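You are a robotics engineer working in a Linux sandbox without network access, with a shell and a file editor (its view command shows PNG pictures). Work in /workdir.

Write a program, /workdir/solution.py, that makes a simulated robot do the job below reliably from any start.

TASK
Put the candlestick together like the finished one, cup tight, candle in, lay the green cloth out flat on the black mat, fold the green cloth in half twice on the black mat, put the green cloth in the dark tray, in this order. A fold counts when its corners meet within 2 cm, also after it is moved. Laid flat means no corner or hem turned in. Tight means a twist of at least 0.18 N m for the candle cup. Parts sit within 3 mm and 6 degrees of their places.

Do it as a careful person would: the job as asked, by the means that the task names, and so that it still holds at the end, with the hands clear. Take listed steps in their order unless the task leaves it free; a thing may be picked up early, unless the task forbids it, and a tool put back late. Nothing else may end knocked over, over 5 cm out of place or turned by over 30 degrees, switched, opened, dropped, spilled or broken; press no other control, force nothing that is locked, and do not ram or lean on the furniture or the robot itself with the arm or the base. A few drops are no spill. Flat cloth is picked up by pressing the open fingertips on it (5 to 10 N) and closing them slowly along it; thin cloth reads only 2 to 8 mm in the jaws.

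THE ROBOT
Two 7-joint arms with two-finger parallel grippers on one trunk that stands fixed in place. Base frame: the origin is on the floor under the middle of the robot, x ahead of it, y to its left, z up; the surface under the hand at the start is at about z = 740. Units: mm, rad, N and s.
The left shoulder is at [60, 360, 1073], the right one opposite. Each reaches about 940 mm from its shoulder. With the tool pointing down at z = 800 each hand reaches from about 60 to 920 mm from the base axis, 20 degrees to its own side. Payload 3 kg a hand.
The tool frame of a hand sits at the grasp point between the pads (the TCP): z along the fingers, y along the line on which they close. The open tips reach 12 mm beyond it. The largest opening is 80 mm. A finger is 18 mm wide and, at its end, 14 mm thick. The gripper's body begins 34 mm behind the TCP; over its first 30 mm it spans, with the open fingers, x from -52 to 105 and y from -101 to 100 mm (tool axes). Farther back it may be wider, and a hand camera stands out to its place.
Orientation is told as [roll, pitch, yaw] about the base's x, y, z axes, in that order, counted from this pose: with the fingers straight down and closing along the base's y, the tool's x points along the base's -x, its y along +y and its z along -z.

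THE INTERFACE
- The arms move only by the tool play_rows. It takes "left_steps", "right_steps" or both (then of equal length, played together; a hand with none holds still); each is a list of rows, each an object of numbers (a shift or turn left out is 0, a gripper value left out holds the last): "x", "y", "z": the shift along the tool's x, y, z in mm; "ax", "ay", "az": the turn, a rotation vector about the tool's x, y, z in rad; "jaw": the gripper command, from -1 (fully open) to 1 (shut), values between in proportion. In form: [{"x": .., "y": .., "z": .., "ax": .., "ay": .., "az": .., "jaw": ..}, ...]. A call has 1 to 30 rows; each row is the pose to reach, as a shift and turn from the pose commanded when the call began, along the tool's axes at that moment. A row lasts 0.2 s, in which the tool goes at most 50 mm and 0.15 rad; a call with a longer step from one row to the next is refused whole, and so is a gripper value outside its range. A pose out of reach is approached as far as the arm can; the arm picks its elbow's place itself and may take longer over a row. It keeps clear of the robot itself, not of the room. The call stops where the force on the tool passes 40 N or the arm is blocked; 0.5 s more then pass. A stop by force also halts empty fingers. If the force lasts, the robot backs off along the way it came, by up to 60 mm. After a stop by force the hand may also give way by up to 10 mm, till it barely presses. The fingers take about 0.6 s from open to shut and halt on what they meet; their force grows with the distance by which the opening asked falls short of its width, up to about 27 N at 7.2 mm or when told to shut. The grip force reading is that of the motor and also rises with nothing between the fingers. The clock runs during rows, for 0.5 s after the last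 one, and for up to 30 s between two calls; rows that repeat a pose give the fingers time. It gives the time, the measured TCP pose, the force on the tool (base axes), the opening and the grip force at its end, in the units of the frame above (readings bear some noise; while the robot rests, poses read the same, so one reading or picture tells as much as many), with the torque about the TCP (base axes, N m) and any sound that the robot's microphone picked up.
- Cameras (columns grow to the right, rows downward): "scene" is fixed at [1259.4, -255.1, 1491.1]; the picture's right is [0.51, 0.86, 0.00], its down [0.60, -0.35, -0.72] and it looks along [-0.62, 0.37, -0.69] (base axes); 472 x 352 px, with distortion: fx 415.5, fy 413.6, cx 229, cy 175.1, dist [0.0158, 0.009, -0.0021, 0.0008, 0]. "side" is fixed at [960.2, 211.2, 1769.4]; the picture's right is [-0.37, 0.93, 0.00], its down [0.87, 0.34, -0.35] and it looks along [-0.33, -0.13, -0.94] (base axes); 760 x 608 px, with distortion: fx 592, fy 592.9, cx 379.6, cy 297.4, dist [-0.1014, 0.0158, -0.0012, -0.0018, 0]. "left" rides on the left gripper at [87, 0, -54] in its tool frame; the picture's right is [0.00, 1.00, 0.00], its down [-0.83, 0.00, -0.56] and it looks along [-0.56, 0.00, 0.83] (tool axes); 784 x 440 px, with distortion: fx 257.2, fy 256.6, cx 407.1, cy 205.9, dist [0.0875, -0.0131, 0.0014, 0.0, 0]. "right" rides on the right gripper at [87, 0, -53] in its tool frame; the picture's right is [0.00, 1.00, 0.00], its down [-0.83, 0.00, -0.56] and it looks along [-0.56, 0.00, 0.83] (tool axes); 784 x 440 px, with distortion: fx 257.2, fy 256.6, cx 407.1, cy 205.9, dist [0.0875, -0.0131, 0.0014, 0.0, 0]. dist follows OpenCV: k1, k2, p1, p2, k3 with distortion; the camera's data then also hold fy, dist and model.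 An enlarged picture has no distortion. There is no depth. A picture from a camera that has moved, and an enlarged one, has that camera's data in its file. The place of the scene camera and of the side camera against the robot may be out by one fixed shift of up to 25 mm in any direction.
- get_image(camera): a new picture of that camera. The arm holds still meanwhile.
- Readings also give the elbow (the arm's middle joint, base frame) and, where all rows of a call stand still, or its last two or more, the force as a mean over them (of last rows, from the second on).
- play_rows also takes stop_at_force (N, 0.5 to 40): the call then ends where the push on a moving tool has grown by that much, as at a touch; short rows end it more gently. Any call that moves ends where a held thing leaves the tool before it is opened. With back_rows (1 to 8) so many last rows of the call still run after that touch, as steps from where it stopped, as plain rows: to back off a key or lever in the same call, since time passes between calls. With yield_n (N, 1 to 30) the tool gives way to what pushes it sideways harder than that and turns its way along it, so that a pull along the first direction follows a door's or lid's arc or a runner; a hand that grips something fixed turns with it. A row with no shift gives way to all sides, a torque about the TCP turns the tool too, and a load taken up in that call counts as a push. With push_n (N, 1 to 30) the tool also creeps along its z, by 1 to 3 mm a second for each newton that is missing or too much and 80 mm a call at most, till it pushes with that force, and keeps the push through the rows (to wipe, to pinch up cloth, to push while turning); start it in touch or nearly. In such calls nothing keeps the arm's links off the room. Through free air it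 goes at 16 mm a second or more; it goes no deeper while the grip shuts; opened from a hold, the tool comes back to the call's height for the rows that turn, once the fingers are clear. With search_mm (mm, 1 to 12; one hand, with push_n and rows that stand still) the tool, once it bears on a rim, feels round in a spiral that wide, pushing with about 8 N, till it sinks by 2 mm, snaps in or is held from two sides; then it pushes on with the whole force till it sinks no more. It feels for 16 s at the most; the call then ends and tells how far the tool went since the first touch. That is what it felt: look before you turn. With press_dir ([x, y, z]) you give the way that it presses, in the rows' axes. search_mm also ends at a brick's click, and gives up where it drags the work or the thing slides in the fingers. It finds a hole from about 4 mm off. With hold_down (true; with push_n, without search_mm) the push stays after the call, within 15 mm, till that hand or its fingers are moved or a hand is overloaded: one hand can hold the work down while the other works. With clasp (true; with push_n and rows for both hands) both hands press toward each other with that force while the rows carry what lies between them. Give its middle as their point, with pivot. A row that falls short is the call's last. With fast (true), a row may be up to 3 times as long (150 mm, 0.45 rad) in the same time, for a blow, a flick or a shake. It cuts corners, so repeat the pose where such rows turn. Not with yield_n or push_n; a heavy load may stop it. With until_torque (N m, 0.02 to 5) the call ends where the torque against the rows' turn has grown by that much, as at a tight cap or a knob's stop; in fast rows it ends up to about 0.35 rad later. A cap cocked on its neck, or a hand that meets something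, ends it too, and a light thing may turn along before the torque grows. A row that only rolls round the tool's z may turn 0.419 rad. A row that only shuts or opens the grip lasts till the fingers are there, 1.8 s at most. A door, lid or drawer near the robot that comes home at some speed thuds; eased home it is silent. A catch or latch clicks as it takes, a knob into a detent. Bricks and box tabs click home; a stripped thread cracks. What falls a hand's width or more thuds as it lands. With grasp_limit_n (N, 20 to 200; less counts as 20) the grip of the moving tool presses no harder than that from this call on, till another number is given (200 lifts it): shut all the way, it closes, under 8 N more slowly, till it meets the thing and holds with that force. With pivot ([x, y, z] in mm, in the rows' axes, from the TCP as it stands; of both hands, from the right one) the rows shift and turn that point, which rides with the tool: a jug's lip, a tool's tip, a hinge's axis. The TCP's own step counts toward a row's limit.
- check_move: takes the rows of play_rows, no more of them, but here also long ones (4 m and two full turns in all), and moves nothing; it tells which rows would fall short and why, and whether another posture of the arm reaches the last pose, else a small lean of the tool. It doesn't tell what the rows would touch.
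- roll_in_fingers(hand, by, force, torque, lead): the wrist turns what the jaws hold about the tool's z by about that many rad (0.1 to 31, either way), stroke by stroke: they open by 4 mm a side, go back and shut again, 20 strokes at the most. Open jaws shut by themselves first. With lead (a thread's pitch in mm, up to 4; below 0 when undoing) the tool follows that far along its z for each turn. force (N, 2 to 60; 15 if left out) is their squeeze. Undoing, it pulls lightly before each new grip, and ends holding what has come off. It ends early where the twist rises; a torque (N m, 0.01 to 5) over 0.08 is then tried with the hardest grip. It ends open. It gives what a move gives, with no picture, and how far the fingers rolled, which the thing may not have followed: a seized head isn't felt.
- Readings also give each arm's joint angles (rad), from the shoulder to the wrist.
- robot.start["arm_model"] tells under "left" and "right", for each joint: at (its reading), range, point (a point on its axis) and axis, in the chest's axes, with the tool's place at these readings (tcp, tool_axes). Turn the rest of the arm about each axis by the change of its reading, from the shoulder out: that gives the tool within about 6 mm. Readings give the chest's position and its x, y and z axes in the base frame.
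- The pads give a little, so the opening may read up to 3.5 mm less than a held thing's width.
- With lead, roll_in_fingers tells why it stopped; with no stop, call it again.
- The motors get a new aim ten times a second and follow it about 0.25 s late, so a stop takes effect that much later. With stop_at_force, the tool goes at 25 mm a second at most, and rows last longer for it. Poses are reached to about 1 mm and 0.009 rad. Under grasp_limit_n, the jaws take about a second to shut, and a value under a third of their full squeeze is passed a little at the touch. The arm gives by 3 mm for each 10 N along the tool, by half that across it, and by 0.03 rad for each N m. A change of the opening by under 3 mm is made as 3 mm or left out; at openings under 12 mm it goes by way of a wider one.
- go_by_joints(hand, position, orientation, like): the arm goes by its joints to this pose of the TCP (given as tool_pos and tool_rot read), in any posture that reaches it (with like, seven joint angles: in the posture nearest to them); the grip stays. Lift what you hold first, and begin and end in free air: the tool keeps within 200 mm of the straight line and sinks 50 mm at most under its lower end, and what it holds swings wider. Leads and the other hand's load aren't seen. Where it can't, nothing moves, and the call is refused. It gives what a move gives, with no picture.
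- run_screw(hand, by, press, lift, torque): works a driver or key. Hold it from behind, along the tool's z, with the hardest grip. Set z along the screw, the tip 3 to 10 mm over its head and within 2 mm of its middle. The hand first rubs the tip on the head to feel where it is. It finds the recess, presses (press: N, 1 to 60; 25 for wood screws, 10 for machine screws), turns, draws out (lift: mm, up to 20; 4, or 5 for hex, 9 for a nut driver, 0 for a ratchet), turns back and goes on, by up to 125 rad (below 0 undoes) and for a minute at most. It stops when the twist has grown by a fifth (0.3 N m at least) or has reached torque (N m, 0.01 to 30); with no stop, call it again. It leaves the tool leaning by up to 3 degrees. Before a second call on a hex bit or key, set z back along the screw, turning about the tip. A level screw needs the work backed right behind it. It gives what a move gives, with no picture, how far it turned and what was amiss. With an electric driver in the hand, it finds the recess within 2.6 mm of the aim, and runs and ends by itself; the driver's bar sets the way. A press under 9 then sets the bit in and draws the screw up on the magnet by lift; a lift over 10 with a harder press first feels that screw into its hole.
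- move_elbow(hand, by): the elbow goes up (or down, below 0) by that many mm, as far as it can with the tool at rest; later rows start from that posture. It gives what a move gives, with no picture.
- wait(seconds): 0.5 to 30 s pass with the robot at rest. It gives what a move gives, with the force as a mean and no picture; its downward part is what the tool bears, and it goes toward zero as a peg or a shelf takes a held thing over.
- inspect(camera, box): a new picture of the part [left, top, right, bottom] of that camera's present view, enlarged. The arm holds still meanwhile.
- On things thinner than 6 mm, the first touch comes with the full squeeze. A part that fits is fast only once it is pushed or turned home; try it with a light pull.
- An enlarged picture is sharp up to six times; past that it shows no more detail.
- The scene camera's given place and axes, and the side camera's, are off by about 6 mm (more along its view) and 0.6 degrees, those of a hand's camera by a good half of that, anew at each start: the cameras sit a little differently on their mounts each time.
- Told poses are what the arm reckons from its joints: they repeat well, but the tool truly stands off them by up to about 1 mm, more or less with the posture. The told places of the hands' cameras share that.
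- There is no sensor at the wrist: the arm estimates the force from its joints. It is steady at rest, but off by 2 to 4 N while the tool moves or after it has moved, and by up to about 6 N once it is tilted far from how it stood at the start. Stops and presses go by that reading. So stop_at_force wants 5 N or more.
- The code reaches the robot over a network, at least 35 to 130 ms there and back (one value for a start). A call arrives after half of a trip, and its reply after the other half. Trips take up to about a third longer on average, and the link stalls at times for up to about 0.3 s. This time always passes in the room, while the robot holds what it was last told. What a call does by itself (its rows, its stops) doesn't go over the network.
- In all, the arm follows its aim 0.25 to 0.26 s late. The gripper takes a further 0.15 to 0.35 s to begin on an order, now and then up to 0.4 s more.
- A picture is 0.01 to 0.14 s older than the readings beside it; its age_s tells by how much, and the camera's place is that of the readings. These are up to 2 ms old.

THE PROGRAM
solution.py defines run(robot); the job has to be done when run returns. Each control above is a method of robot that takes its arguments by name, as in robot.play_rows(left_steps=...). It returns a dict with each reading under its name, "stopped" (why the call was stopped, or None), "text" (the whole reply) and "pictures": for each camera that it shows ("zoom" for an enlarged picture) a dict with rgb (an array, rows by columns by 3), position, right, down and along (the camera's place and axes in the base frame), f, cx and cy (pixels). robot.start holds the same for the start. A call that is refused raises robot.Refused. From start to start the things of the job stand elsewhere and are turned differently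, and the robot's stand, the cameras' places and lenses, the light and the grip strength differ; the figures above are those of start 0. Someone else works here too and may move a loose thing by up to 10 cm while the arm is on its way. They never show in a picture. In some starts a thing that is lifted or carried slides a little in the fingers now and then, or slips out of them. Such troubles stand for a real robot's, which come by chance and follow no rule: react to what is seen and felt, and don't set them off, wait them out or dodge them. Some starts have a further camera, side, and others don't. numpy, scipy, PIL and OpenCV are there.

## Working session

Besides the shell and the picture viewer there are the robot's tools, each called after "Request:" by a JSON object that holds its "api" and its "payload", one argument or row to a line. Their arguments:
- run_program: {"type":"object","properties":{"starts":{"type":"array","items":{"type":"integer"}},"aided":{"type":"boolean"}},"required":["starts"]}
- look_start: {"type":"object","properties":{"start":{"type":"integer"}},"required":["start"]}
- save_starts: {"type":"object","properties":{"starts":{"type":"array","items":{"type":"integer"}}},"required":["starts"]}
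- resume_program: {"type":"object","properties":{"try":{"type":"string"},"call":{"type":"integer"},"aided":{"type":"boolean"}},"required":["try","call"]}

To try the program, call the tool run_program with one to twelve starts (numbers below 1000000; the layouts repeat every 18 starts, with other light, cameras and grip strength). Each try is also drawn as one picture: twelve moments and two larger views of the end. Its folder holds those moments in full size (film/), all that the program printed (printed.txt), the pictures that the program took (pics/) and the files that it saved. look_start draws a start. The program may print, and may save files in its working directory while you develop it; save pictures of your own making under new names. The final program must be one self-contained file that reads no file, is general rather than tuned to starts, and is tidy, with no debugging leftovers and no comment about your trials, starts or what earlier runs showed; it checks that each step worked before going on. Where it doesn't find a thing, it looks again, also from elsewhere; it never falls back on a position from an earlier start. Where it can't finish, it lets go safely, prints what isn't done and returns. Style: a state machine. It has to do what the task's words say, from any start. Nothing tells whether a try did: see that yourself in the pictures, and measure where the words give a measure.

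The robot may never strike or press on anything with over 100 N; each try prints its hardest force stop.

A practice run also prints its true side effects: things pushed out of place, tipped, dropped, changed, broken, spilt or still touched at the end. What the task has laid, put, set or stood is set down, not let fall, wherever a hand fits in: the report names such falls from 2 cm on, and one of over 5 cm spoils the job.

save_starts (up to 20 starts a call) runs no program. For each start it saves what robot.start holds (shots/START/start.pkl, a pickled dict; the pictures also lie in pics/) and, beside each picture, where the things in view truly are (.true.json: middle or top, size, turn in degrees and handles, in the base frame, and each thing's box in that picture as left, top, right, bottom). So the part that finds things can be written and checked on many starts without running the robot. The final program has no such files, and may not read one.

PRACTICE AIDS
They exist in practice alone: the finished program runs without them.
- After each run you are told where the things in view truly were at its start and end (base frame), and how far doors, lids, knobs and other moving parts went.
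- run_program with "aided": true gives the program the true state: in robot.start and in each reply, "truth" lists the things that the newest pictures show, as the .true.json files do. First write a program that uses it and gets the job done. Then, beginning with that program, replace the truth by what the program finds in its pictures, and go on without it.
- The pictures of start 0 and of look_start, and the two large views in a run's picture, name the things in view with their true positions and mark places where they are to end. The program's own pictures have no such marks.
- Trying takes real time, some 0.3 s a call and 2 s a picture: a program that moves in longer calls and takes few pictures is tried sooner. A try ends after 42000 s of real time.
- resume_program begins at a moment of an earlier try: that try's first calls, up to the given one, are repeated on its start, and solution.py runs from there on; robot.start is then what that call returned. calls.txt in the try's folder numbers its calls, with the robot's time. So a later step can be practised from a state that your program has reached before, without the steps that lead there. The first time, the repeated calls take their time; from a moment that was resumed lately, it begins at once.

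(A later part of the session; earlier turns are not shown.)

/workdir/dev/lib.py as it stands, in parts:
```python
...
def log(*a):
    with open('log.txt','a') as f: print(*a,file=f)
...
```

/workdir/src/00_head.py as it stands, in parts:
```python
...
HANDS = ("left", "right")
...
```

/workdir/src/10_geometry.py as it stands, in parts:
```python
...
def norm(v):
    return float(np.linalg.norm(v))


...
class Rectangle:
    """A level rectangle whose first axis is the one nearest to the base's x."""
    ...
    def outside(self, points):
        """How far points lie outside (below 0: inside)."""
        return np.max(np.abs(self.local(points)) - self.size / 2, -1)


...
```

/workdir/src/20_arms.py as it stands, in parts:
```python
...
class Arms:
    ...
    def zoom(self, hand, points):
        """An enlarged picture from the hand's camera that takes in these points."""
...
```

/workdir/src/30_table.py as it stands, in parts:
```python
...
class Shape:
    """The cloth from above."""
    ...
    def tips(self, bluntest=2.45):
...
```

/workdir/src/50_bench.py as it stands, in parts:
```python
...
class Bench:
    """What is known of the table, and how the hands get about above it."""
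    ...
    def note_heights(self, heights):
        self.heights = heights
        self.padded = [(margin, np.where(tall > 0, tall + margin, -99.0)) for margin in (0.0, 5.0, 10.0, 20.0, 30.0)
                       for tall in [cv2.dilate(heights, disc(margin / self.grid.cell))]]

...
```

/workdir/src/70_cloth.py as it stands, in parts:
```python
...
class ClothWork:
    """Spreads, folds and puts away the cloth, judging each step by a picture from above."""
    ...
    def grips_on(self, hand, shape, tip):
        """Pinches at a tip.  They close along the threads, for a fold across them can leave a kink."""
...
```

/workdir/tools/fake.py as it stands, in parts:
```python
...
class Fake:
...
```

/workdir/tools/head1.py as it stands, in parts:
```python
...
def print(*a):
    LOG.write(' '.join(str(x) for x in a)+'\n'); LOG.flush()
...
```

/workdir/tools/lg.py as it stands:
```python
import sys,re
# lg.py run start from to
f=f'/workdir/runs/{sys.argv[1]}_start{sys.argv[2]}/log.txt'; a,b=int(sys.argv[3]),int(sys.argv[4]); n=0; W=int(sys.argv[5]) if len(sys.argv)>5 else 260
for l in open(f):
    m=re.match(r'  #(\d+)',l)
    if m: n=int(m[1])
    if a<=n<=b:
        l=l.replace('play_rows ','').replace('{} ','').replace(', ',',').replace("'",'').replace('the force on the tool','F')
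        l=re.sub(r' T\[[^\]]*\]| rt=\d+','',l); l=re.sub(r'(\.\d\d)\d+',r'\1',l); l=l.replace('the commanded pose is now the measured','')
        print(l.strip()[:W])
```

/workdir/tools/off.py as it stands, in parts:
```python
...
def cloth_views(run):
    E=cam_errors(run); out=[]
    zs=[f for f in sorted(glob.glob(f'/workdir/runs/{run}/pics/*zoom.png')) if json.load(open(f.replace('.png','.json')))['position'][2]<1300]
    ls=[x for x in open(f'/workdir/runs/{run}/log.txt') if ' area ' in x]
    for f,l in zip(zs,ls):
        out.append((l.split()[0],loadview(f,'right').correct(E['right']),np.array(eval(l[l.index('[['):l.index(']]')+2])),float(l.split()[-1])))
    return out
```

```bash
cd /workdir; python - <<'EOF'
import cv2,numpy as np
L=[(0,4),(0,5),(0,6),(0,7),(1,6),(1,7),(8,4),(8,9),(4,6),(3,6),(3,7),(3,8)]
ims=[cv2.imread(f'runs/011_start{k}/top_{n:02d}.png') for k,n in L]
cv2.imwrite('view/a.png',np.vstack([np.hstack(ims[i:i+4]) for i in range(0,12,4)]))
EOF
ls runs/011_start0/film runs/011_start0/pics | tr '\n' ' '
```

```text
runs/011_start0/film: 00_0s.png 01_17s.png 02_38s.png 03_57s.png 04_74s.png 05_96s.png 06_115s.png 07_146s.png 08_173s.png 09_192s.png 10_228s.png 11_262s.png  runs/011_start0/pics: 000_left.json 000_left.png 000_right.json 000_right.png 000_scene.json 000_scene.png 000_side.json 000_side.png 005_left.json 005_left.png 008_left.json 008_left.png 011_right.json 011_right.png 014_right.json 014_right.png 016_right.json 016_right.png 030_zoom.json 030_zoom.png 053_zoom.json 053_zoom.png 077_zoom.json 077_zoom.png 099_zoom.json 099_zoom.png 112_zoom.json 112_zoom.png 113_zoom.json 113_zoom.png 123_zoom.json 123_zoom.png 142_zoom.json 142_zoom.png 162_zoom.json 162_zoom.png Traceback (most recent call last):
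  File "<stdin>", line 4, in <module>
    return _nx.concatenate(arrs, 1, dtype=dtype, casting=casting)
           ~~~~~~~~~~~~~~~^^^^^^^^^^^^^^^^^^^^^^^^^^^^^^^^^^^^^^^
ValueError: all the input array dimensions except for the concatenation axis must match exactly, but along dimension 0, the array at index 0 has size 441 and the array at index 1 has size 440
```

View /workdir/view/a.png

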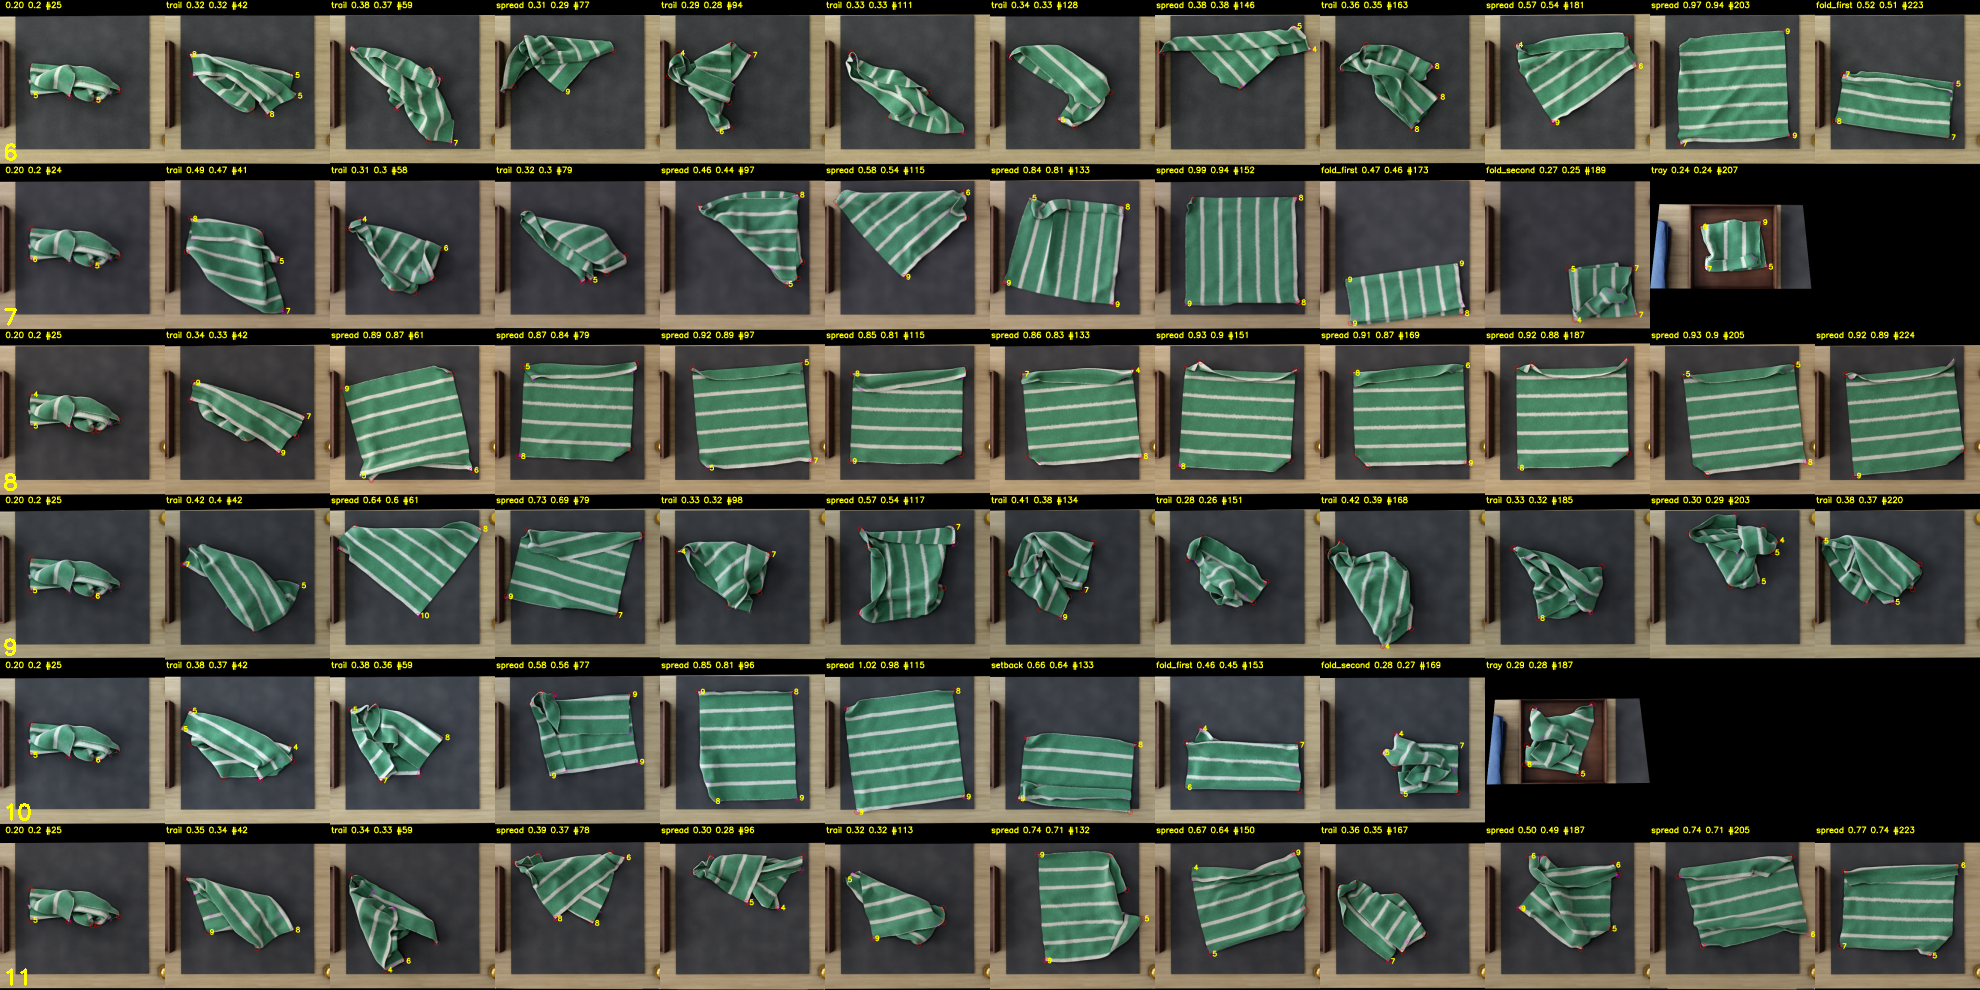

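```bash
cd /workdir; cat > tools/pick.py <<'EOF'
import sys,cv2,numpy as np
# pick.py run cols width k:n ...
run,cols,w=sys.argv[1],int(sys.argv[2]),int(sys.argv[3])
ims=[]
for a in sys.argv[4:]:
    k,n=a.split(':'); im=cv2.resize(cv2.imread(f'/workdir/runs/{run}_start{k}/top_{int(n):02d}.png'),(w,w),interpolation=cv2.INTER_AREA); cv2.putText(im,a,(3,w-6),0,0.6,(0,255,255),2); ims.append(im)
ims+=[ims[0]*0]*(-len(ims)%cols)
cv2.imwrite('/workdir/view/a.png',np.vstack([np.hstack(ims[i:i+cols]) for i in range(0,len(ims),cols)]))
EOF
python tools/pick.py 011 4 400 0:4 0:5 0:6 0:7 1:6 1:7 8:4 8:9 4:6 3:6 3:7 3:8
```

```text
(no output)
```

View /workdir/view/a.png

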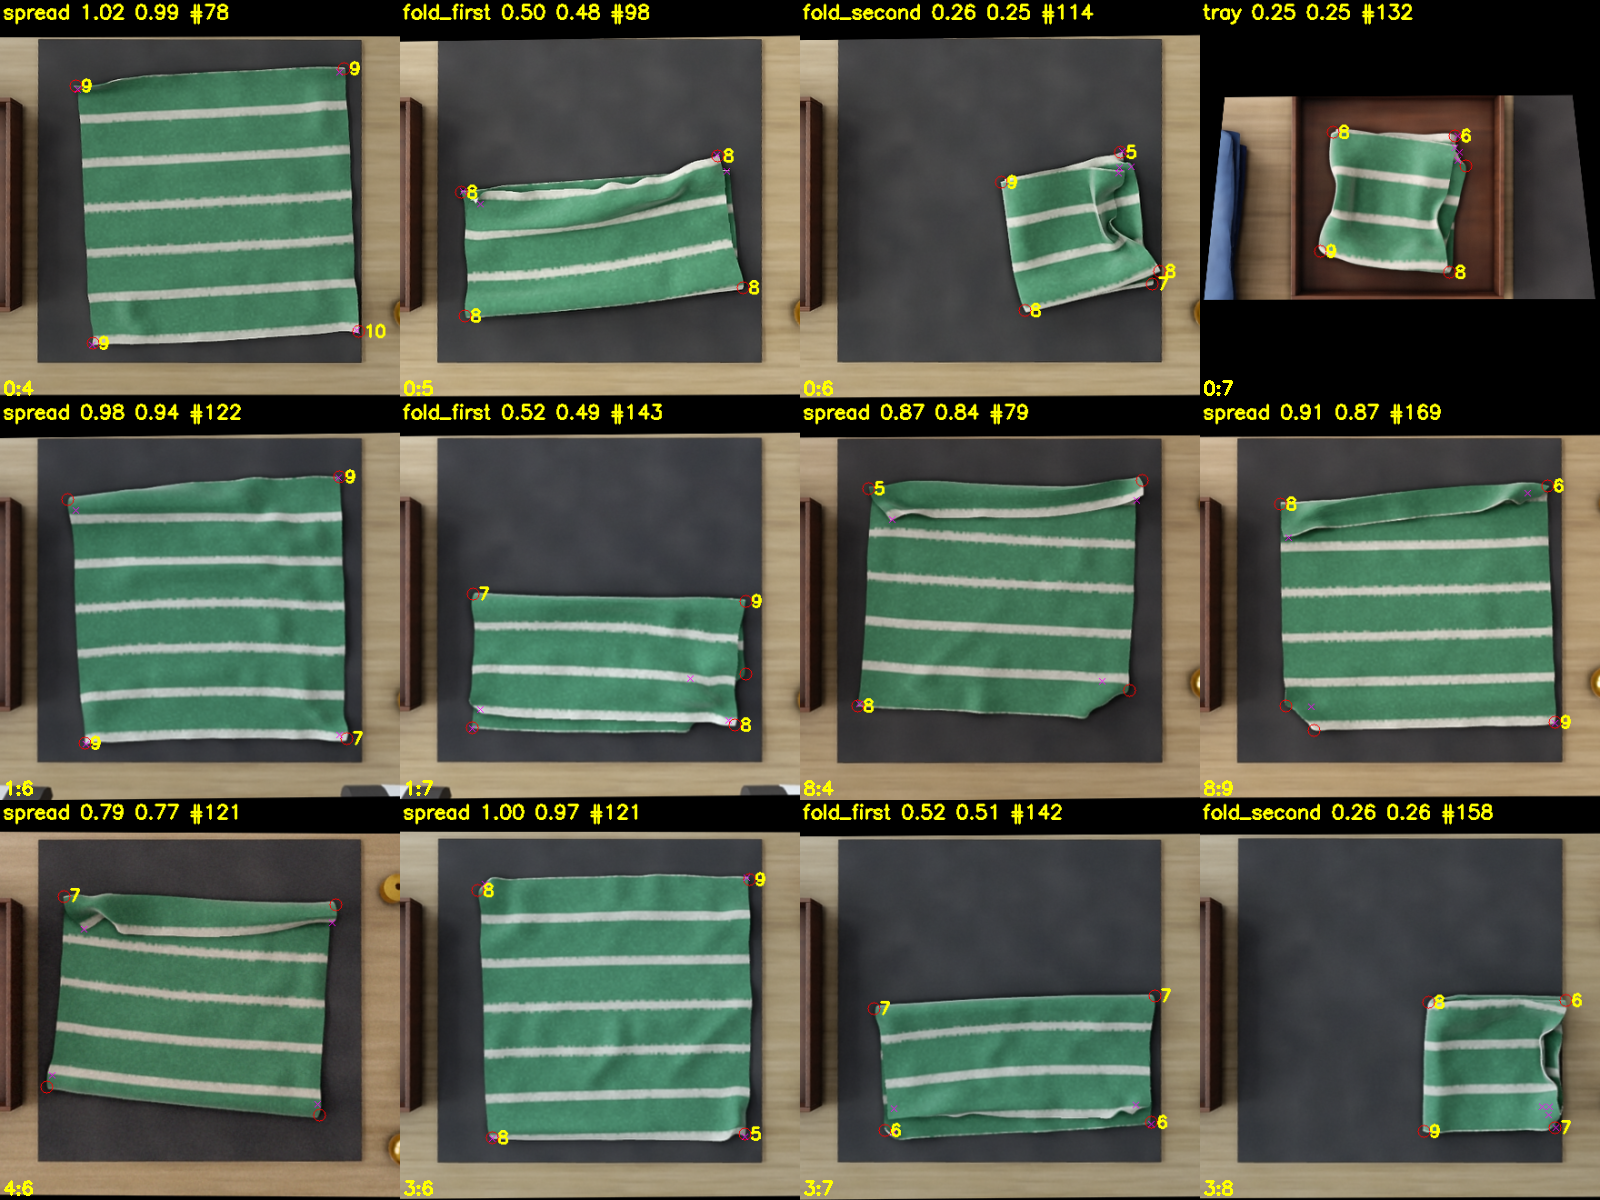

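```bash
cd /workdir; python - <<'EOF'
import cv2,numpy as np,glob
ims=[]
for k in (0,6,3,5):
    n=[l for l in open(f'runs/011_start{k}/log.txt') if ' inspect ' in l or l.startswith('corner')]
    idx=[i-1-sum(x.startswith('corner') for x in n[:i]) for i,l in enumerate(n) if l.startswith('corner')]
    zs=sorted(glob.glob(f'runs/011_start{k}/pics/*zoom.png'))
    for i in idx[:2]:
        im=cv2.imread(zs[i]); print(zs[i],im.shape); ims.append(cv2.resize(im,(480,270)))
cv2.imwrite('view/b.png',np.vstack([np.hstack(ims[i:i+4]) for i in range(0,8,4)]))
print(cv2.imread('runs/011_start0/film/07_146s.png').shape)
EOF
python tools/lg.py 011 0 79 98 230
```

```text
runs/011_start0/pics/112_zoom.png (443, 784, 3)
runs/011_start0/pics/113_zoom.png (443, 784, 3)
runs/011_start6/pics/255_zoom.png (443, 784, 3)
runs/011_start6/pics/256_zoom.png (443, 784, 3)
runs/011_start3/pics/165_zoom.png (443, 784, 3)
runs/011_start3/pics/166_zoom.png (443, 784, 3)
runs/011_start5/pics/143_zoom.png (443, 784, 3)
runs/011_start5/pics/144_zoom.png (443, 784, 3)
(400, 640, 3)
#79 check_move t=156.3 >> every row is in reach
> pinch
#80 t=159.4 |r n10 [630.0,-70.8,1059.4] [-0.00,-0.00,1.62] F[-0.9,2.4,2.2] w43.9 g0.1
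#81 t=162.0 |l n6 [617.6,195.4,1059.7] [-0.00,0.0,-1.53] F[1.0,0.4,-1.4] w43.9 g0.0
#82 t=164.2 |l n8 [618.8,194.9,768.4] [-0.00,0.0,-1.53] F[0.7,0.9,0.4] w43.9 g0.2 |r n8 [630.7,-69.6,768.4] [-0.00,-0.00,1.62] F[1.4,0.4,2.4] w43.9 g0.1
#83 t=165.2 |l n2 [618.3,194.2,757.5] [-0.00,0.0,-1.53] F[-0.1,-0.4,-0.9] w43.9 g0.1 |r n2 [631.1,-70.4,758.1] [-0.00,-0.00,1.62] F[1.1,-0.4,2.5] w43.9 g0.0
#84 {push_n: 7.0,grasp_limit_n: 200.0} t=172.6 |l n7 [619.4,194.0,755.6] [0.00,-0.00,-1.53] F[-0.4,-0.8,8.1] w2.6 g5.1 |r n7 [631.1,-70.0,755.1] [-0.00,0.0,1.62] F[-0.4,0.4,6.9] w3.4 g4.4
#85 t=173.4 |l n1 [619.4,194.0,755.6] [0.00,-0.00,-1.53] F[-0.5,-0.7,8.1] w2.6 g5.3 |r n1 [631.1,-70.0,755.1] [-0.00,0.0,1.62] F[-0.1,0.6,7.1] w3.4 g4.4
#86 t=175.1 |l n2 [618.6,193.8,776.6] [-0.00,-0.00,-1.53] F[1.3,-0.3,0.3] w2.3 g4.8 |r n2 [630.5,-70.7,777.8] [0.0,0.0,1.62] F[0.4,1.6,1.5] w3.1 g3.6
pinched {left: (2.3,array([618.1,194. ]),array([1.,0.]),-1.5),right: (3.1,array([630.5,-70.6]),array([1. ,0.1]),1.6)}
#87 t=176.5 |l n4 [528.9,207.6,799.5] [0.00,0.00,-1.57] F[0.9,-0.8,-1.2] w2.3 g4.7 |r n4 [529.4,-54.2,800.0] [0.0,0.0,1.57] F[0.6,0.1,1.7] w3.1 g3.1
#88 t=178.3 |l n6 [623.6,208.4,855.1] [0.0,0.00,-1.57] F[-0.5,-0.1,-1.6] w2.3 g4.2 |r n6 [624.0,-53.1,854.6] [0.00,-0.00,1.57] F[-0.1,1.9,1.7] w3.1 g3.6
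> corner_seen_by left
#89 inspect {camera: left,box: [368,0,784,233]} t=178.3
corner (left,array([780. ,222.8])) [774.  231.8] [[625.0,-68.0,868.0],[774.0,-53.0,759.0],[762.0,236.0,757.0],[623.0,197.0,849.0]] [623.9 208.7 855.8]
> corner_seen_by right
#90 inspect {camera: right,box: [0,4,411,235]} t=178.3
corner (right,array([780. ,-67.1])) [788.  -45.1] [[624.0,-68.0,868.0],[774.0,-53.0,759.0],[762.0,236.0,757.0],[623.0,197.0,849.0]] [624.  -53.1 855.6]
#91 t=181.8 |l n12 [739.5,224.5,764.5] [-0.00,0.00,-1.57] F[0.3,-0.1,-0.9] w2.3 g4.4 |r n12 [754.3,-37.2,764.9] [0.00,-0.00,1.57] F[0.4,1.2,2.1] w3.1 g3.4
#92 t=182.6 |l n1 [739.6,223.9,759.9] [0.0,0.00,-1.57] F[2.1,-0.7,-0.8] w2.3 g4.9 |r n1 [754.5,-36.7,759.9] [0.00,-0.00,1.57] F[-1.6,0.4,2.2] w3.1 g3.2
#93 t=188.2 |l n1 [739.4,224.1,759.8] [0.0,0.00,-1.57] F[2.1,-0.1,-1.4] w56.2 g0.0 |r n1 [754.4,-37.1,758.9] [0.00,-0.00,1.57] F[-0.2,-0.1,1.3] w55.6 g0.1
#94 t=189.6 |l n4 [754.2,224.1,808.9] [0.0,0.00,-1.57] F[0.3,-0.3,-2.6] w56.2 g0.0 |r n4 [769.1,-37.6,808.1] [0.00,-0.00,1.57] F[0.8,-0.7,1.6] w55.6 g0.1
#95 t=191.6 |l n7 [753.9,225.7,1059.5] [0.0,0.00,-1.57] F[-0.2,0.6,-2.0] w56.2 g0.0 |r n7 [758.9,-41.9,1058.9] [0.00,-0.00,1.57] F[0.3,0.9,0.4] w55.6 g0.1
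> look
#96 t=194.1 |l n7 [530.0,401.6,1058.8] [0.0,-0.00,-1.57] F[0.4,0.4,-0.8] w56.2 g0.0
#97 t=196.7 |r n10 [685.3,89.1,1056.0] [0.00,0.40,-3.13] F[1.4,0.9,2.1] w79.8 g0.0
#98 inspect {camera: right,box: [152,0,646,277]} t=196.7
fold_first area 0.5 truth [[810.0,-39.0,751.0],[792.0,-50.0,753.0],[770.0,240.0,751.0],[756.0,221.0,756.0]] 0.48
> fold_second
```

View /workdir/view/b.png

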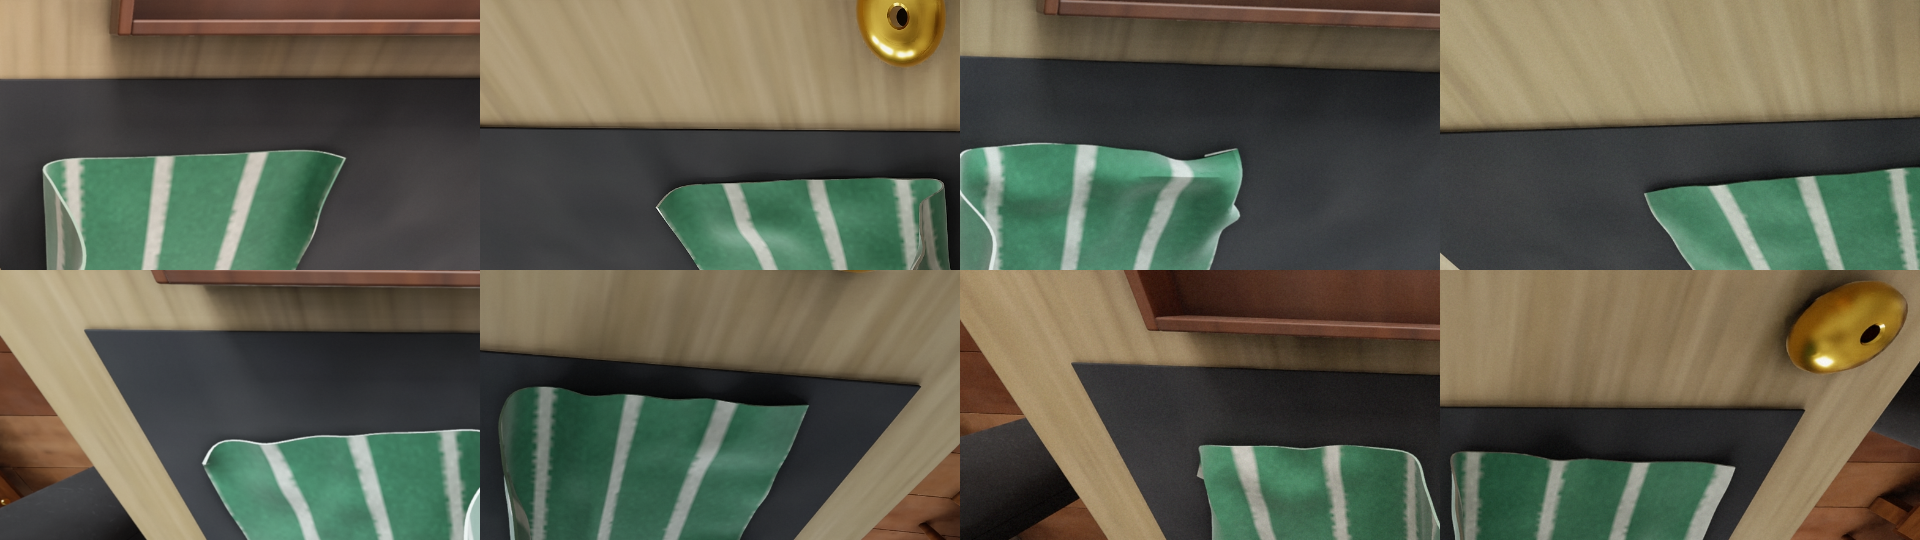

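```bash
cd /workdir; python - <<'EOF'
import glob,numpy as np,re
for k in range(12):
    out=[]
    for l in open(f'runs/011_start{k}/log.txt'):
        if ' area ' in l and '[[' in l:
            c=np.array(eval(l[l.index('[['):l.index(']]')+2])); o=float(l.split()[-1])
            if o>=0.8:
                a=c[1,:2]-c[0,:2]; b=c[3,:2]-c[0,:2]; face='+' if a[0]*b[1]-a[1]*b[0]>0 else '-'
                m=c[:,:2].mean(0)
                out.append(f"{o:.2f}{face} "+' '.join(('F' if p[0]>m[0] else 'n')+f"{p[2]-743:<2.0f}" for p in c)+' '+'/'.join(f'{np.linalg.norm(c[i]-c[(i+1)%4]):.0f}' for i in range(4)))
    for o in out: print(k,o)
EOF
```

```text
0 0.99+ n8  F16 F15 n0  285/289/282/292
1 0.91+ n6  F3  F0  n1  295/288/235/279
1 0.95+ n8  F3  F0  n1  288/293/264/284
1 0.94+ n19 F3  F0  n2  283/291/257/280
3 0.97- n0  F0  F5  n0  280/288/285/278
4 0.89- F0  n0  n0  F0  283/291/225/292
5 0.91- F1  n1  n6  F0  263/285/274/277
5 0.95- F0  n0  n2  F0  271/292/277/285
6 0.94- n13 F0  F0  n0  240/272/276/284
7 0.81+ F5  F5  n0  n1  231/212/297/236
7 0.94+ F9  F14 n0  n0  273/267/296/278
8 0.87+ n12 F23 F0  n0  260/280/260/265
8 0.84- F23 n0  n5  F1  204/268/206/271
8 0.89+ n8  F2  F29 n0  234/276/260/275
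8 0.81- F24 n0  n3  F1  192/268/192/271
8 0.83+ n6  F1  F26 n0  219/266/200/268
8 0.90- F32 n0  n3  F15 237/264/253/257
8 0.87+ n0  F3  F12 n0  255/268/188/269
8 0.88- F28 n8  n5  F10 244/266/251/255
8 0.90+ n5  F3  F36 n0  254/263/238/269
8 0.89- F28 n9  n3  F11 240/271/254/269
10 0.81+ F0  n0  n0  F16 240/243/283/205
10 0.98- n0  F0  F17 n0  279/285/280/289
```

```bash
cd /workdir; cat > tools/grasps.py <<'EOF'
import sys,numpy as np
from numpy import array
run=sys.argv[1]
for k in sys.argv[2:]:
    n=0; line=''
    for l in open(f'/workdir/runs/{run}_start{k}/log.txt'):
        if ' area ' in l and '[[' in l:
            n+=1; c=np.array(eval(l[l.index('[['):l.index(']]')+2])); o=float(l.split()[-1])
            if line: print(line,'=>',o)
            line=f'{k}:{n} {o:.2f}'
        elif l.startswith('pinched'):
            for h,(w,p,i,y) in eval(l[8:].replace('np.float64','')).items():
                d=np.linalg.norm(c[:,:2]-p,axis=1); line+=f' {h[0]} w{w} '+','.join(f'c{j}@{d[j]:.0f}' for j in np.argsort(d)[:2] if d[j]<70 or d[j]==d.min())
        elif l.startswith('span'): line+=' '+l.strip()
EOF
python tools/grasps.py 011 2 4 6 9 11; python tools/pick.py 011 6 320 2:2 2:7 2:8 2:11 4:4 4:5 6:2 6:3 6:7 6:9 9:2 9:3 9:4 9:6 11:2 11:4 11:7 11:8
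```

```text
2:1 0.20 l w11.1 c3@32 => 0.33
2:2 0.33 => 0.35
2:3 0.35 l w2.5 c0@22 => 0.27
2:4 0.27 l w2.5 c2@70 => 0.29
2:5 0.29 l w2.5 c3@31,c2@52 => 0.34
2:6 0.34 l w3.3 c0@126 r w11.5 c2@9,c1@33 span 205 -> 244 => 0.42
2:7 0.42 l w2.7 c3@87 r w3.1 c1@20 span 166 -> 286 => 0.49
2:8 0.49 l w1.9 c0@19 r w1.9 c2@16 span 168 -> 340 => 0.49
2:9 0.49 l w2.5 c3@74 => 0.36
2:10 0.36 l w2.4 c3@56 r w7.2 c1@19 span 226 -> 306 => 0.67
2:11 0.67 l w2.9 c3@60 r w2.5 c0@17 span 247 -> 259 => 0.63
4:1 0.20 l w2.8 c3@34 => 0.45
4:2 0.45 l w2.8 c3@43 r w2.4 c0@14 span 242 -> 253 => 0.74
4:3 0.74 l w4.8 c2@25 r w2.8 c1@19 span 243 -> 257 => 0.89
4:4 0.89 l w3.2 c2@18 r w2.8 c1@17 span 256 -> 266 => 0.79
4:5 0.79 l w2.4 c3@17 r w2.8 c0@17 span 249 -> 269 => 0.77
4:6 0.77 l w2.0 c3@23 r w2.0 c0@10 span 268 -> 268 => 0.77
4:7 0.77 l w2.0 c3@29 r w2.4 c0@25 span 258 -> 260 => 0.75
4:8 0.75 l w12.8 c2@13 r w3.6 c1@12 span 267 -> 276 => 0.71
4:9 0.71 l w10.0 c3@34 => 0.34
4:10 0.34 l w2.4 c3@35 r w2.8 c0@26 span 237 -> 249 => 0.71
4:11 0.71 l w3.2 c3@40 r w3.2 c1@11 span 315 -> 340 => 0.42
6:1 0.20 l w3.0 c3@33 => 0.32
6:2 0.32 l w3.0 c0@20,c1@55 => 0.37
6:3 0.37 l w3.7 c3@15 r w3.0 c2@21 span 149 -> 178 => 0.29
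6:4 0.29 l w2.6 c1@42 => 0.28
6:5 0.28 l w3.3 c0@28 => 0.33
6:6 0.33 l w3.0 c2@18 => 0.33
6:7 0.33 l w3.0 c2@23 r w2.6 c0@19,c1@64 span 200 -> 342 => 0.38
6:8 0.38 l w2.6 c1@11,c3@14 => 0.35
6:9 0.35 l w2.6 c1@15 r w3.0 c2@9,c3@43 span 219 -> 264 => 0.54
6:10 0.54 l w3.0 c0@20 r w3.0 c3@9,c2@45 span 234 -> 268 => 0.94
6:11 0.94 l w3.3 c0@18 r w2.6 c3@14 => 0.51
9:1 0.20 l w3.1 c3@31 => 0.4
9:2 0.40 l w3.1 c3@22 r w1.9 c1@11 span 275 -> 340 => 0.6
9:3 0.60 l w8.4 c3@63 r w2.4 c0@21,c2@70 span 254 -> 270 => 0.69
9:4 0.69 l w9.8 c1@13 => 0.32
9:5 0.32 l w4.3 c1@4 r w1.7 c2@20,c0@28 span 204 -> 234 => 0.54
9:6 0.54 l w2.4 c3@13 => 0.38
9:7 0.38 l w2.4 c2@22 => 0.26
9:8 0.26 l w3.4 c1@17,c0@45 => 0.39
9:9 0.39 l w9.8 c3@29 => 0.32
9:10 0.32 l w2.6 c2@93 r w3.1 c1@70 span 174 -> 212 => 0.29
9:11 0.29 l w3.1 c3@17 => 0.37
11:1 0.20 l w2.7 c3@32 => 0.34
11:2 0.34 l w3.2 c1@37 => 0.33
11:3 0.33 l w8.7 c1@54 r w11.2 c3@17 span 227 -> 285 => 0.37
11:4 0.37 l w2.7 c1@52 r w2.7 c2@28 span 216 -> 252 => 0.28
11:5 0.28 l w2.9 c3@19 => 0.32
11:6 0.32 l w2.5 c2@21 r w2.1 c0@14,c1@19 span 153 -> 175 => 0.71
11:7 0.71 l w11.0 c3@20 r w3.0 c0@32 span 236 -> 266 => 0.64
11:8 0.64 l w3.6 c1@9 => 0.35
11:9 0.35 l w2.7 c1@23 r w3.0 c2@22,c3@61 span 196 -> 195 => 0.49
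11:10 0.49 l w2.7 c0@22 r w9.7 c3@44 span 204 -> 272 => 0.71
11:11 0.71 l w3.0 c1@11 r w3.0 c2@20 span 250 -> 267 => 0.74
```

View /workdir/view/a.png

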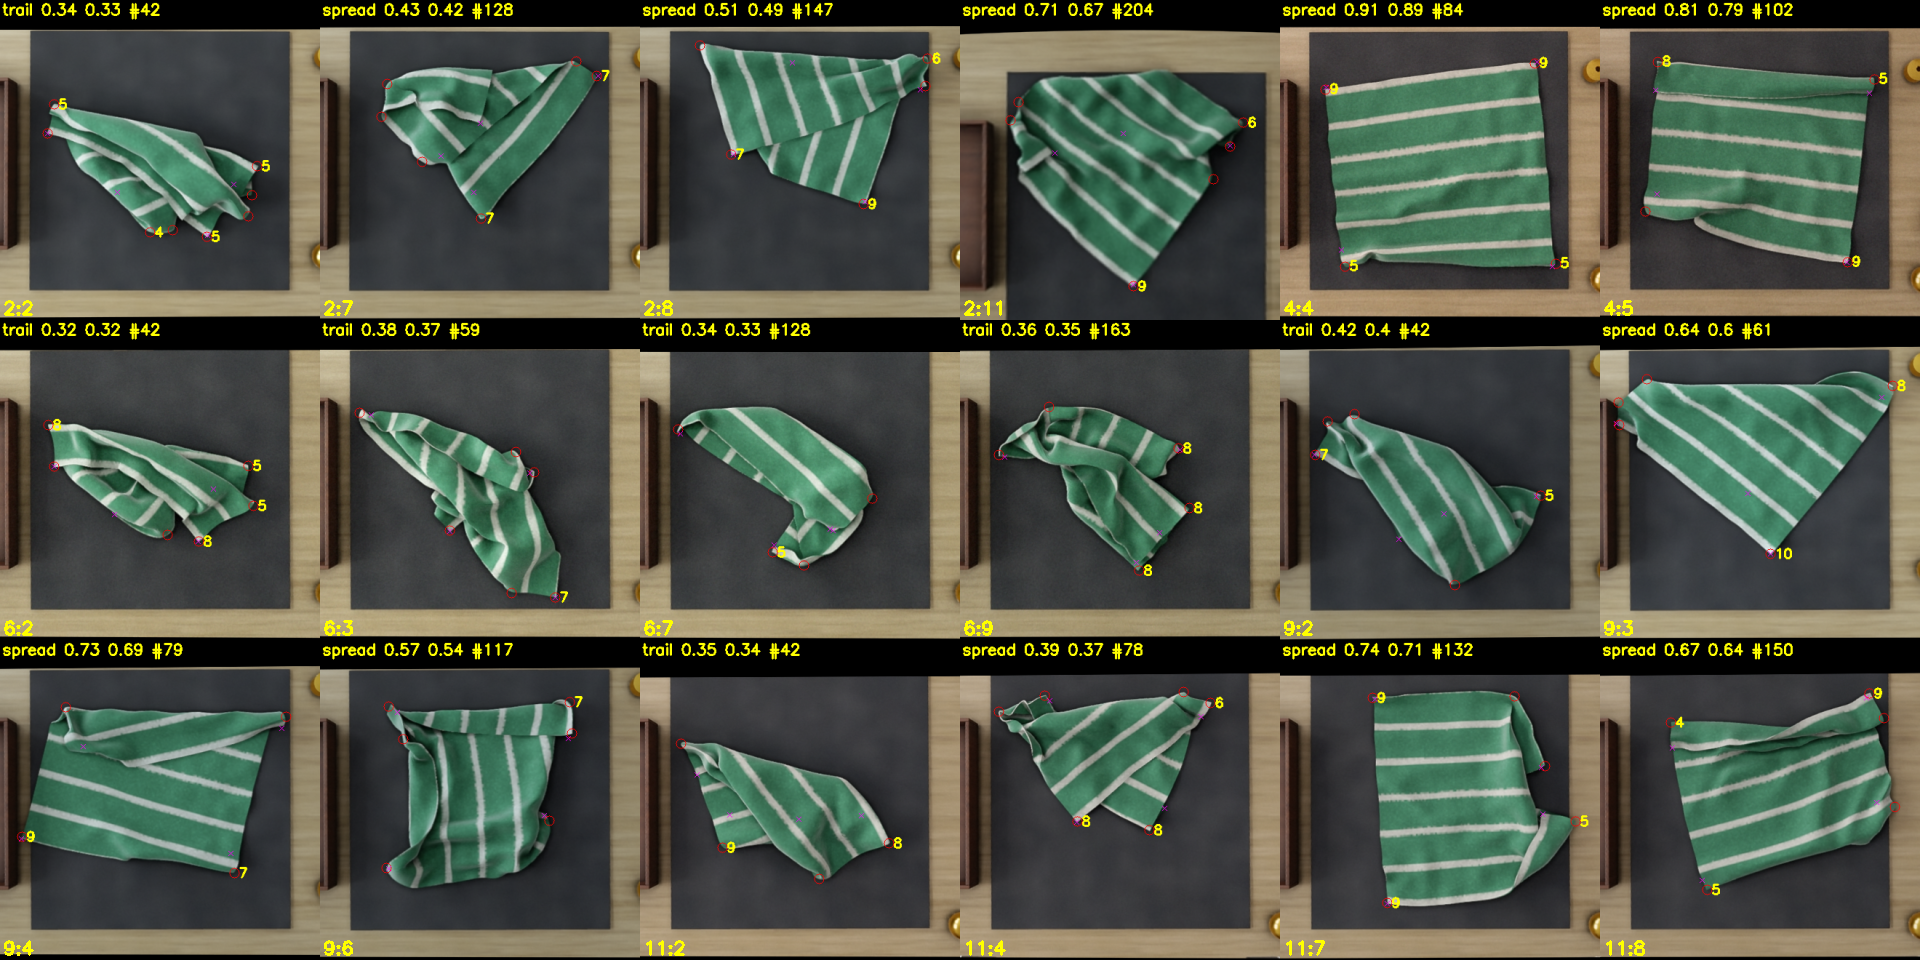

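```bash
cd /workdir; python tools/lg.py 011 7 15 21 330; grep -B2 'SETBACK' runs/011_start7/log.txt | cut -c1-420; for k in 4 10 0; do echo == $k; grep '>>' runs/011_start$k/log.txt | sed 's/.*>>//' | cut -c1-110 | sed 's/[0-9.-]\+/N/g' | sort | uniq -c | sort -rn | head -7; done
```

```text
#15 t=24.3 |r n3 [787.6,-171.0,1060.8] [0.00,-0.00,0.30] F[-0.7,0.2,1.4] w29.6 g0.1
#16 t=26.1 |r n5 [788.6,-171.6,865.8] [0.0,0.0,0.30] F[-1.2,-0.7,1.1] w29.6 g0.0
#17 t=27.3 |r n1 [788.4,-171.6,866.0] [0.0,0.0,0.3] F[-1.4,-0.6,1.6] w0.0 g19.0
#18 t=31.7 |r n19 [612.4,-344.6,872.2] [0.0,0.0,0.30] F[0.8,-0.4,1.5] w0.0 g18.6
#19 t=32.9 |r n3 [611.9,-344.8,866.3] [0.0,0.0,0.30] F[0.3,0.6,2.4] w0.0 g18.5
#20 t=34.3 |r n1 [611.9,-344.8,866.2] [0.0,0.0,0.30] F[0.4,0.7,2.4] w40.0 g0.0
#21 t=36.0 |r n5 [611.1,-344.3,1061.2] [0.0,-0.00,0.3] F[0.1,0.3,0.9] w40.0 g0.1
> look
  #68 play_rows {'stop_at_force': 5.0} t=146.2 rt=1207 |l n16 [661.6, 231.5, 1070.0] [-0.005, 0.0, -0.838] F[-0.1, 1.2, -0.9] T[-0.2, -0.1, 0.27] w3.3 g9.9 |r n16 [658.8, -57.9, 1071.5] [-0.005, 0.0, 1.341] F[-0.1, 1.6, 0.9] T[-0.22, 0.07, 0.16] w1.1 g0.0 >> stopped in row 11 (right hand): the force on the tool changed by as much as was asked; the commanded pose now lies on the row's line, as far along as the tool go
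  #69 play_rows {'stop_at_force': 5.0} t=149.0 rt=1248 |l n7 [659.2, 261.1, 1072.6] [0.004, 0.0, -0.84] F[1.1, -0.1, 0.0] T[-0.03, 0.11, 0.24] w3.3 g10.4 |r n7 [660.4, -79.2, 1071.9] [0.002, -0.004, 1.34] F[-0.1, 1.1, -0.2] T[-0.24, 0.17, 0.08] w0.0 g18.5
SETBACK the cloth slipped out of the fingers
== 4
     11  every row is in reach
      7  stopped in row N (right hand): the force on the tool changed by as much as was asked; the commanded pose now 
      6  stopped in row N (left hand): the force on the tool changed by as much as was asked; the commanded pose now l
      3  right hand would fall short: row N, N, N, N, N, N (row N: joint N at its end (N is at the shoulder); short by
      1  right hand would fall short: row N, N, N, N, N, N, N (row N: joint N at its end (N is at the shoulder); short
== 10
      9  every row is in reach
      3  stopped in row N (left hand): the force on the tool changed by as much as was asked; the commanded pose now l
      2  stopped in row N (right hand): the force on the tool changed by as much as was asked; the commanded pose now 
== 0
      6  every row is in reach
      1  stopped in row N (right hand): the force on the tool changed by as much as was asked; the commanded pose now 
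      1  stopped in row N (left hand): the force on the tool changed by as much as was asked; the commanded pose now l
```

```bash
cd /workdir; python - <<'EOF'
import re
for k in (4,10):
    for l in open(f'runs/011_start{k}/log.txt'):
        m=re.search(r'#(\d+).*\|l n\d+ (\[[^\]]*\]) (\[[^\]]*\]) F(\[[^\]]*\]) T\S+ \S+ \S+ w(\S+)',l)
        if m:
            p=eval(m[2]); 
            if p[1]>245 and p[2]<790: print(k,m[1],m[2],m[3],m[4],m[5])
EOF
cat > /tmp/t3.py <<'EOF'
exec(open('/workdir/tools/fake.py').read())
r=Fake(0); b=Bench(r); w=ClothWork(b)
c=np.array([760.,90]); b.mat=Rectangle(c,np.array([360.,360]),0); b.tray=Rectangle(c+[-5,310],np.array([225.,225]),0)
o=b.tray.outside(b.grid.xy); b.note_heights(np.where((o<0)&(o>-8),25.0,0.0)); b.top=b.grid.xy[...,0]>560
v=cloth_views('011_start9')[3]; s=Shape(v[1],745,c)
for t in s.tips(): print(t.point,round(t.likeness,2),[(h,len(w.grips_on(h,s,t))) for h in HANDS])
EOF
python /tmp/t3.py; grep -h 'fall short' runs/011_start*/log.txt | sed 's/.*>>//' | cut -c1-210 | head -12
```

```text
4 229 [855.2, 259.8, 786.3] [0.031, 0.037, -2.461] [-0.6, 0.2, -1.3] 3.2
4 230 [855.1, 259.3, 764.5] [0.033, 0.038, -2.461] [-0.2, -0.1, -0.6] 3.2
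4 231 [854.4, 260.2, 763.5] [0.032, 0.038, -2.461] [0.6, 1.3, -1.7] 56.0
10 180 [752.7, 477.9, 772.8] [-0.004, -0.002, 0.0] [-0.6, 2.8, 1.0] 3.8
10 181 [753.5, 478.5, 765.3] [-0.004, -0.003, 0.0] [-2.8, 2.0, 6.3] 3.8
10 182 [753.5, 478.5, 766.2] [-0.004, -0.002, 0.0] [-0.7, -0.8, -0.8] 55.4
[661. -13.] 0.72 [('left', 3), ('right', 3)]
[876. -84.] 0.04 [('left', 0), ('right', 2)]
[888. 218.] 0.24 [('left', 0), ('right', 0)]
[709. 278.] 0.91 [('left', 2), ('right', 0)]
 left hand would fall short: row 6, 7, 8, 9 (row 6: the arm would meet the other arm; short by 71.0 mm and 0.035 rad; no clear posture reaches the last pose from here; it does with the tool turned by [-0.401, -
 right hand would fall short: row 3, 4, 5, 6, 7, 8 (row 3: joint 7 at its end (1 is at the shoulder); short by 9.0 mm and 1.274 rad; another posture of the arm reaches the last pose)
 right hand would fall short: row 3, 4, 5, 6, 7, 8 (row 3: joint 7 at its end (1 is at the shoulder); short by 9.0 mm and 1.274 rad; another posture of the arm reaches the last pose)
 right hand would fall short: row 3, 4, 5, 6, 7, 8, 9 (row 3: joint 7 at its end (1 is at the shoulder); short by 9.0 mm and 1.274 rad; another posture of the arm reaches the last pose)
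 right hand would fall short: row 4, 5, 6, 7, 8, 9 (row 4: joint 7 at its end (1 is at the shoulder); short by 5.0 mm and 1.274 rad; another posture of the arm reaches the last pose)
 left hand would fall short: row 3, 4 (row 3: the arm would meet the other arm; short by 52.0 mm and 0.0 rad; no clear posture reaches the last pose from here; it does with the tool turned by [0.017, -0.262, 0.
 left hand would fall short: row 5, 6 (row 5: the arm would meet the other arm; short by 43.0 mm and 0.0 rad; no clear posture reaches the last pose from here; it does with the tool turned by [0.017, -0.262, 0.
 left hand would fall short: row 8, 9, 10 (row 8: the arm would meet the other arm; short by 147.0 mm and 0.035 rad; another posture of the arm reaches the last pose) / right hand would fall short: row 4, 5, 6,
```

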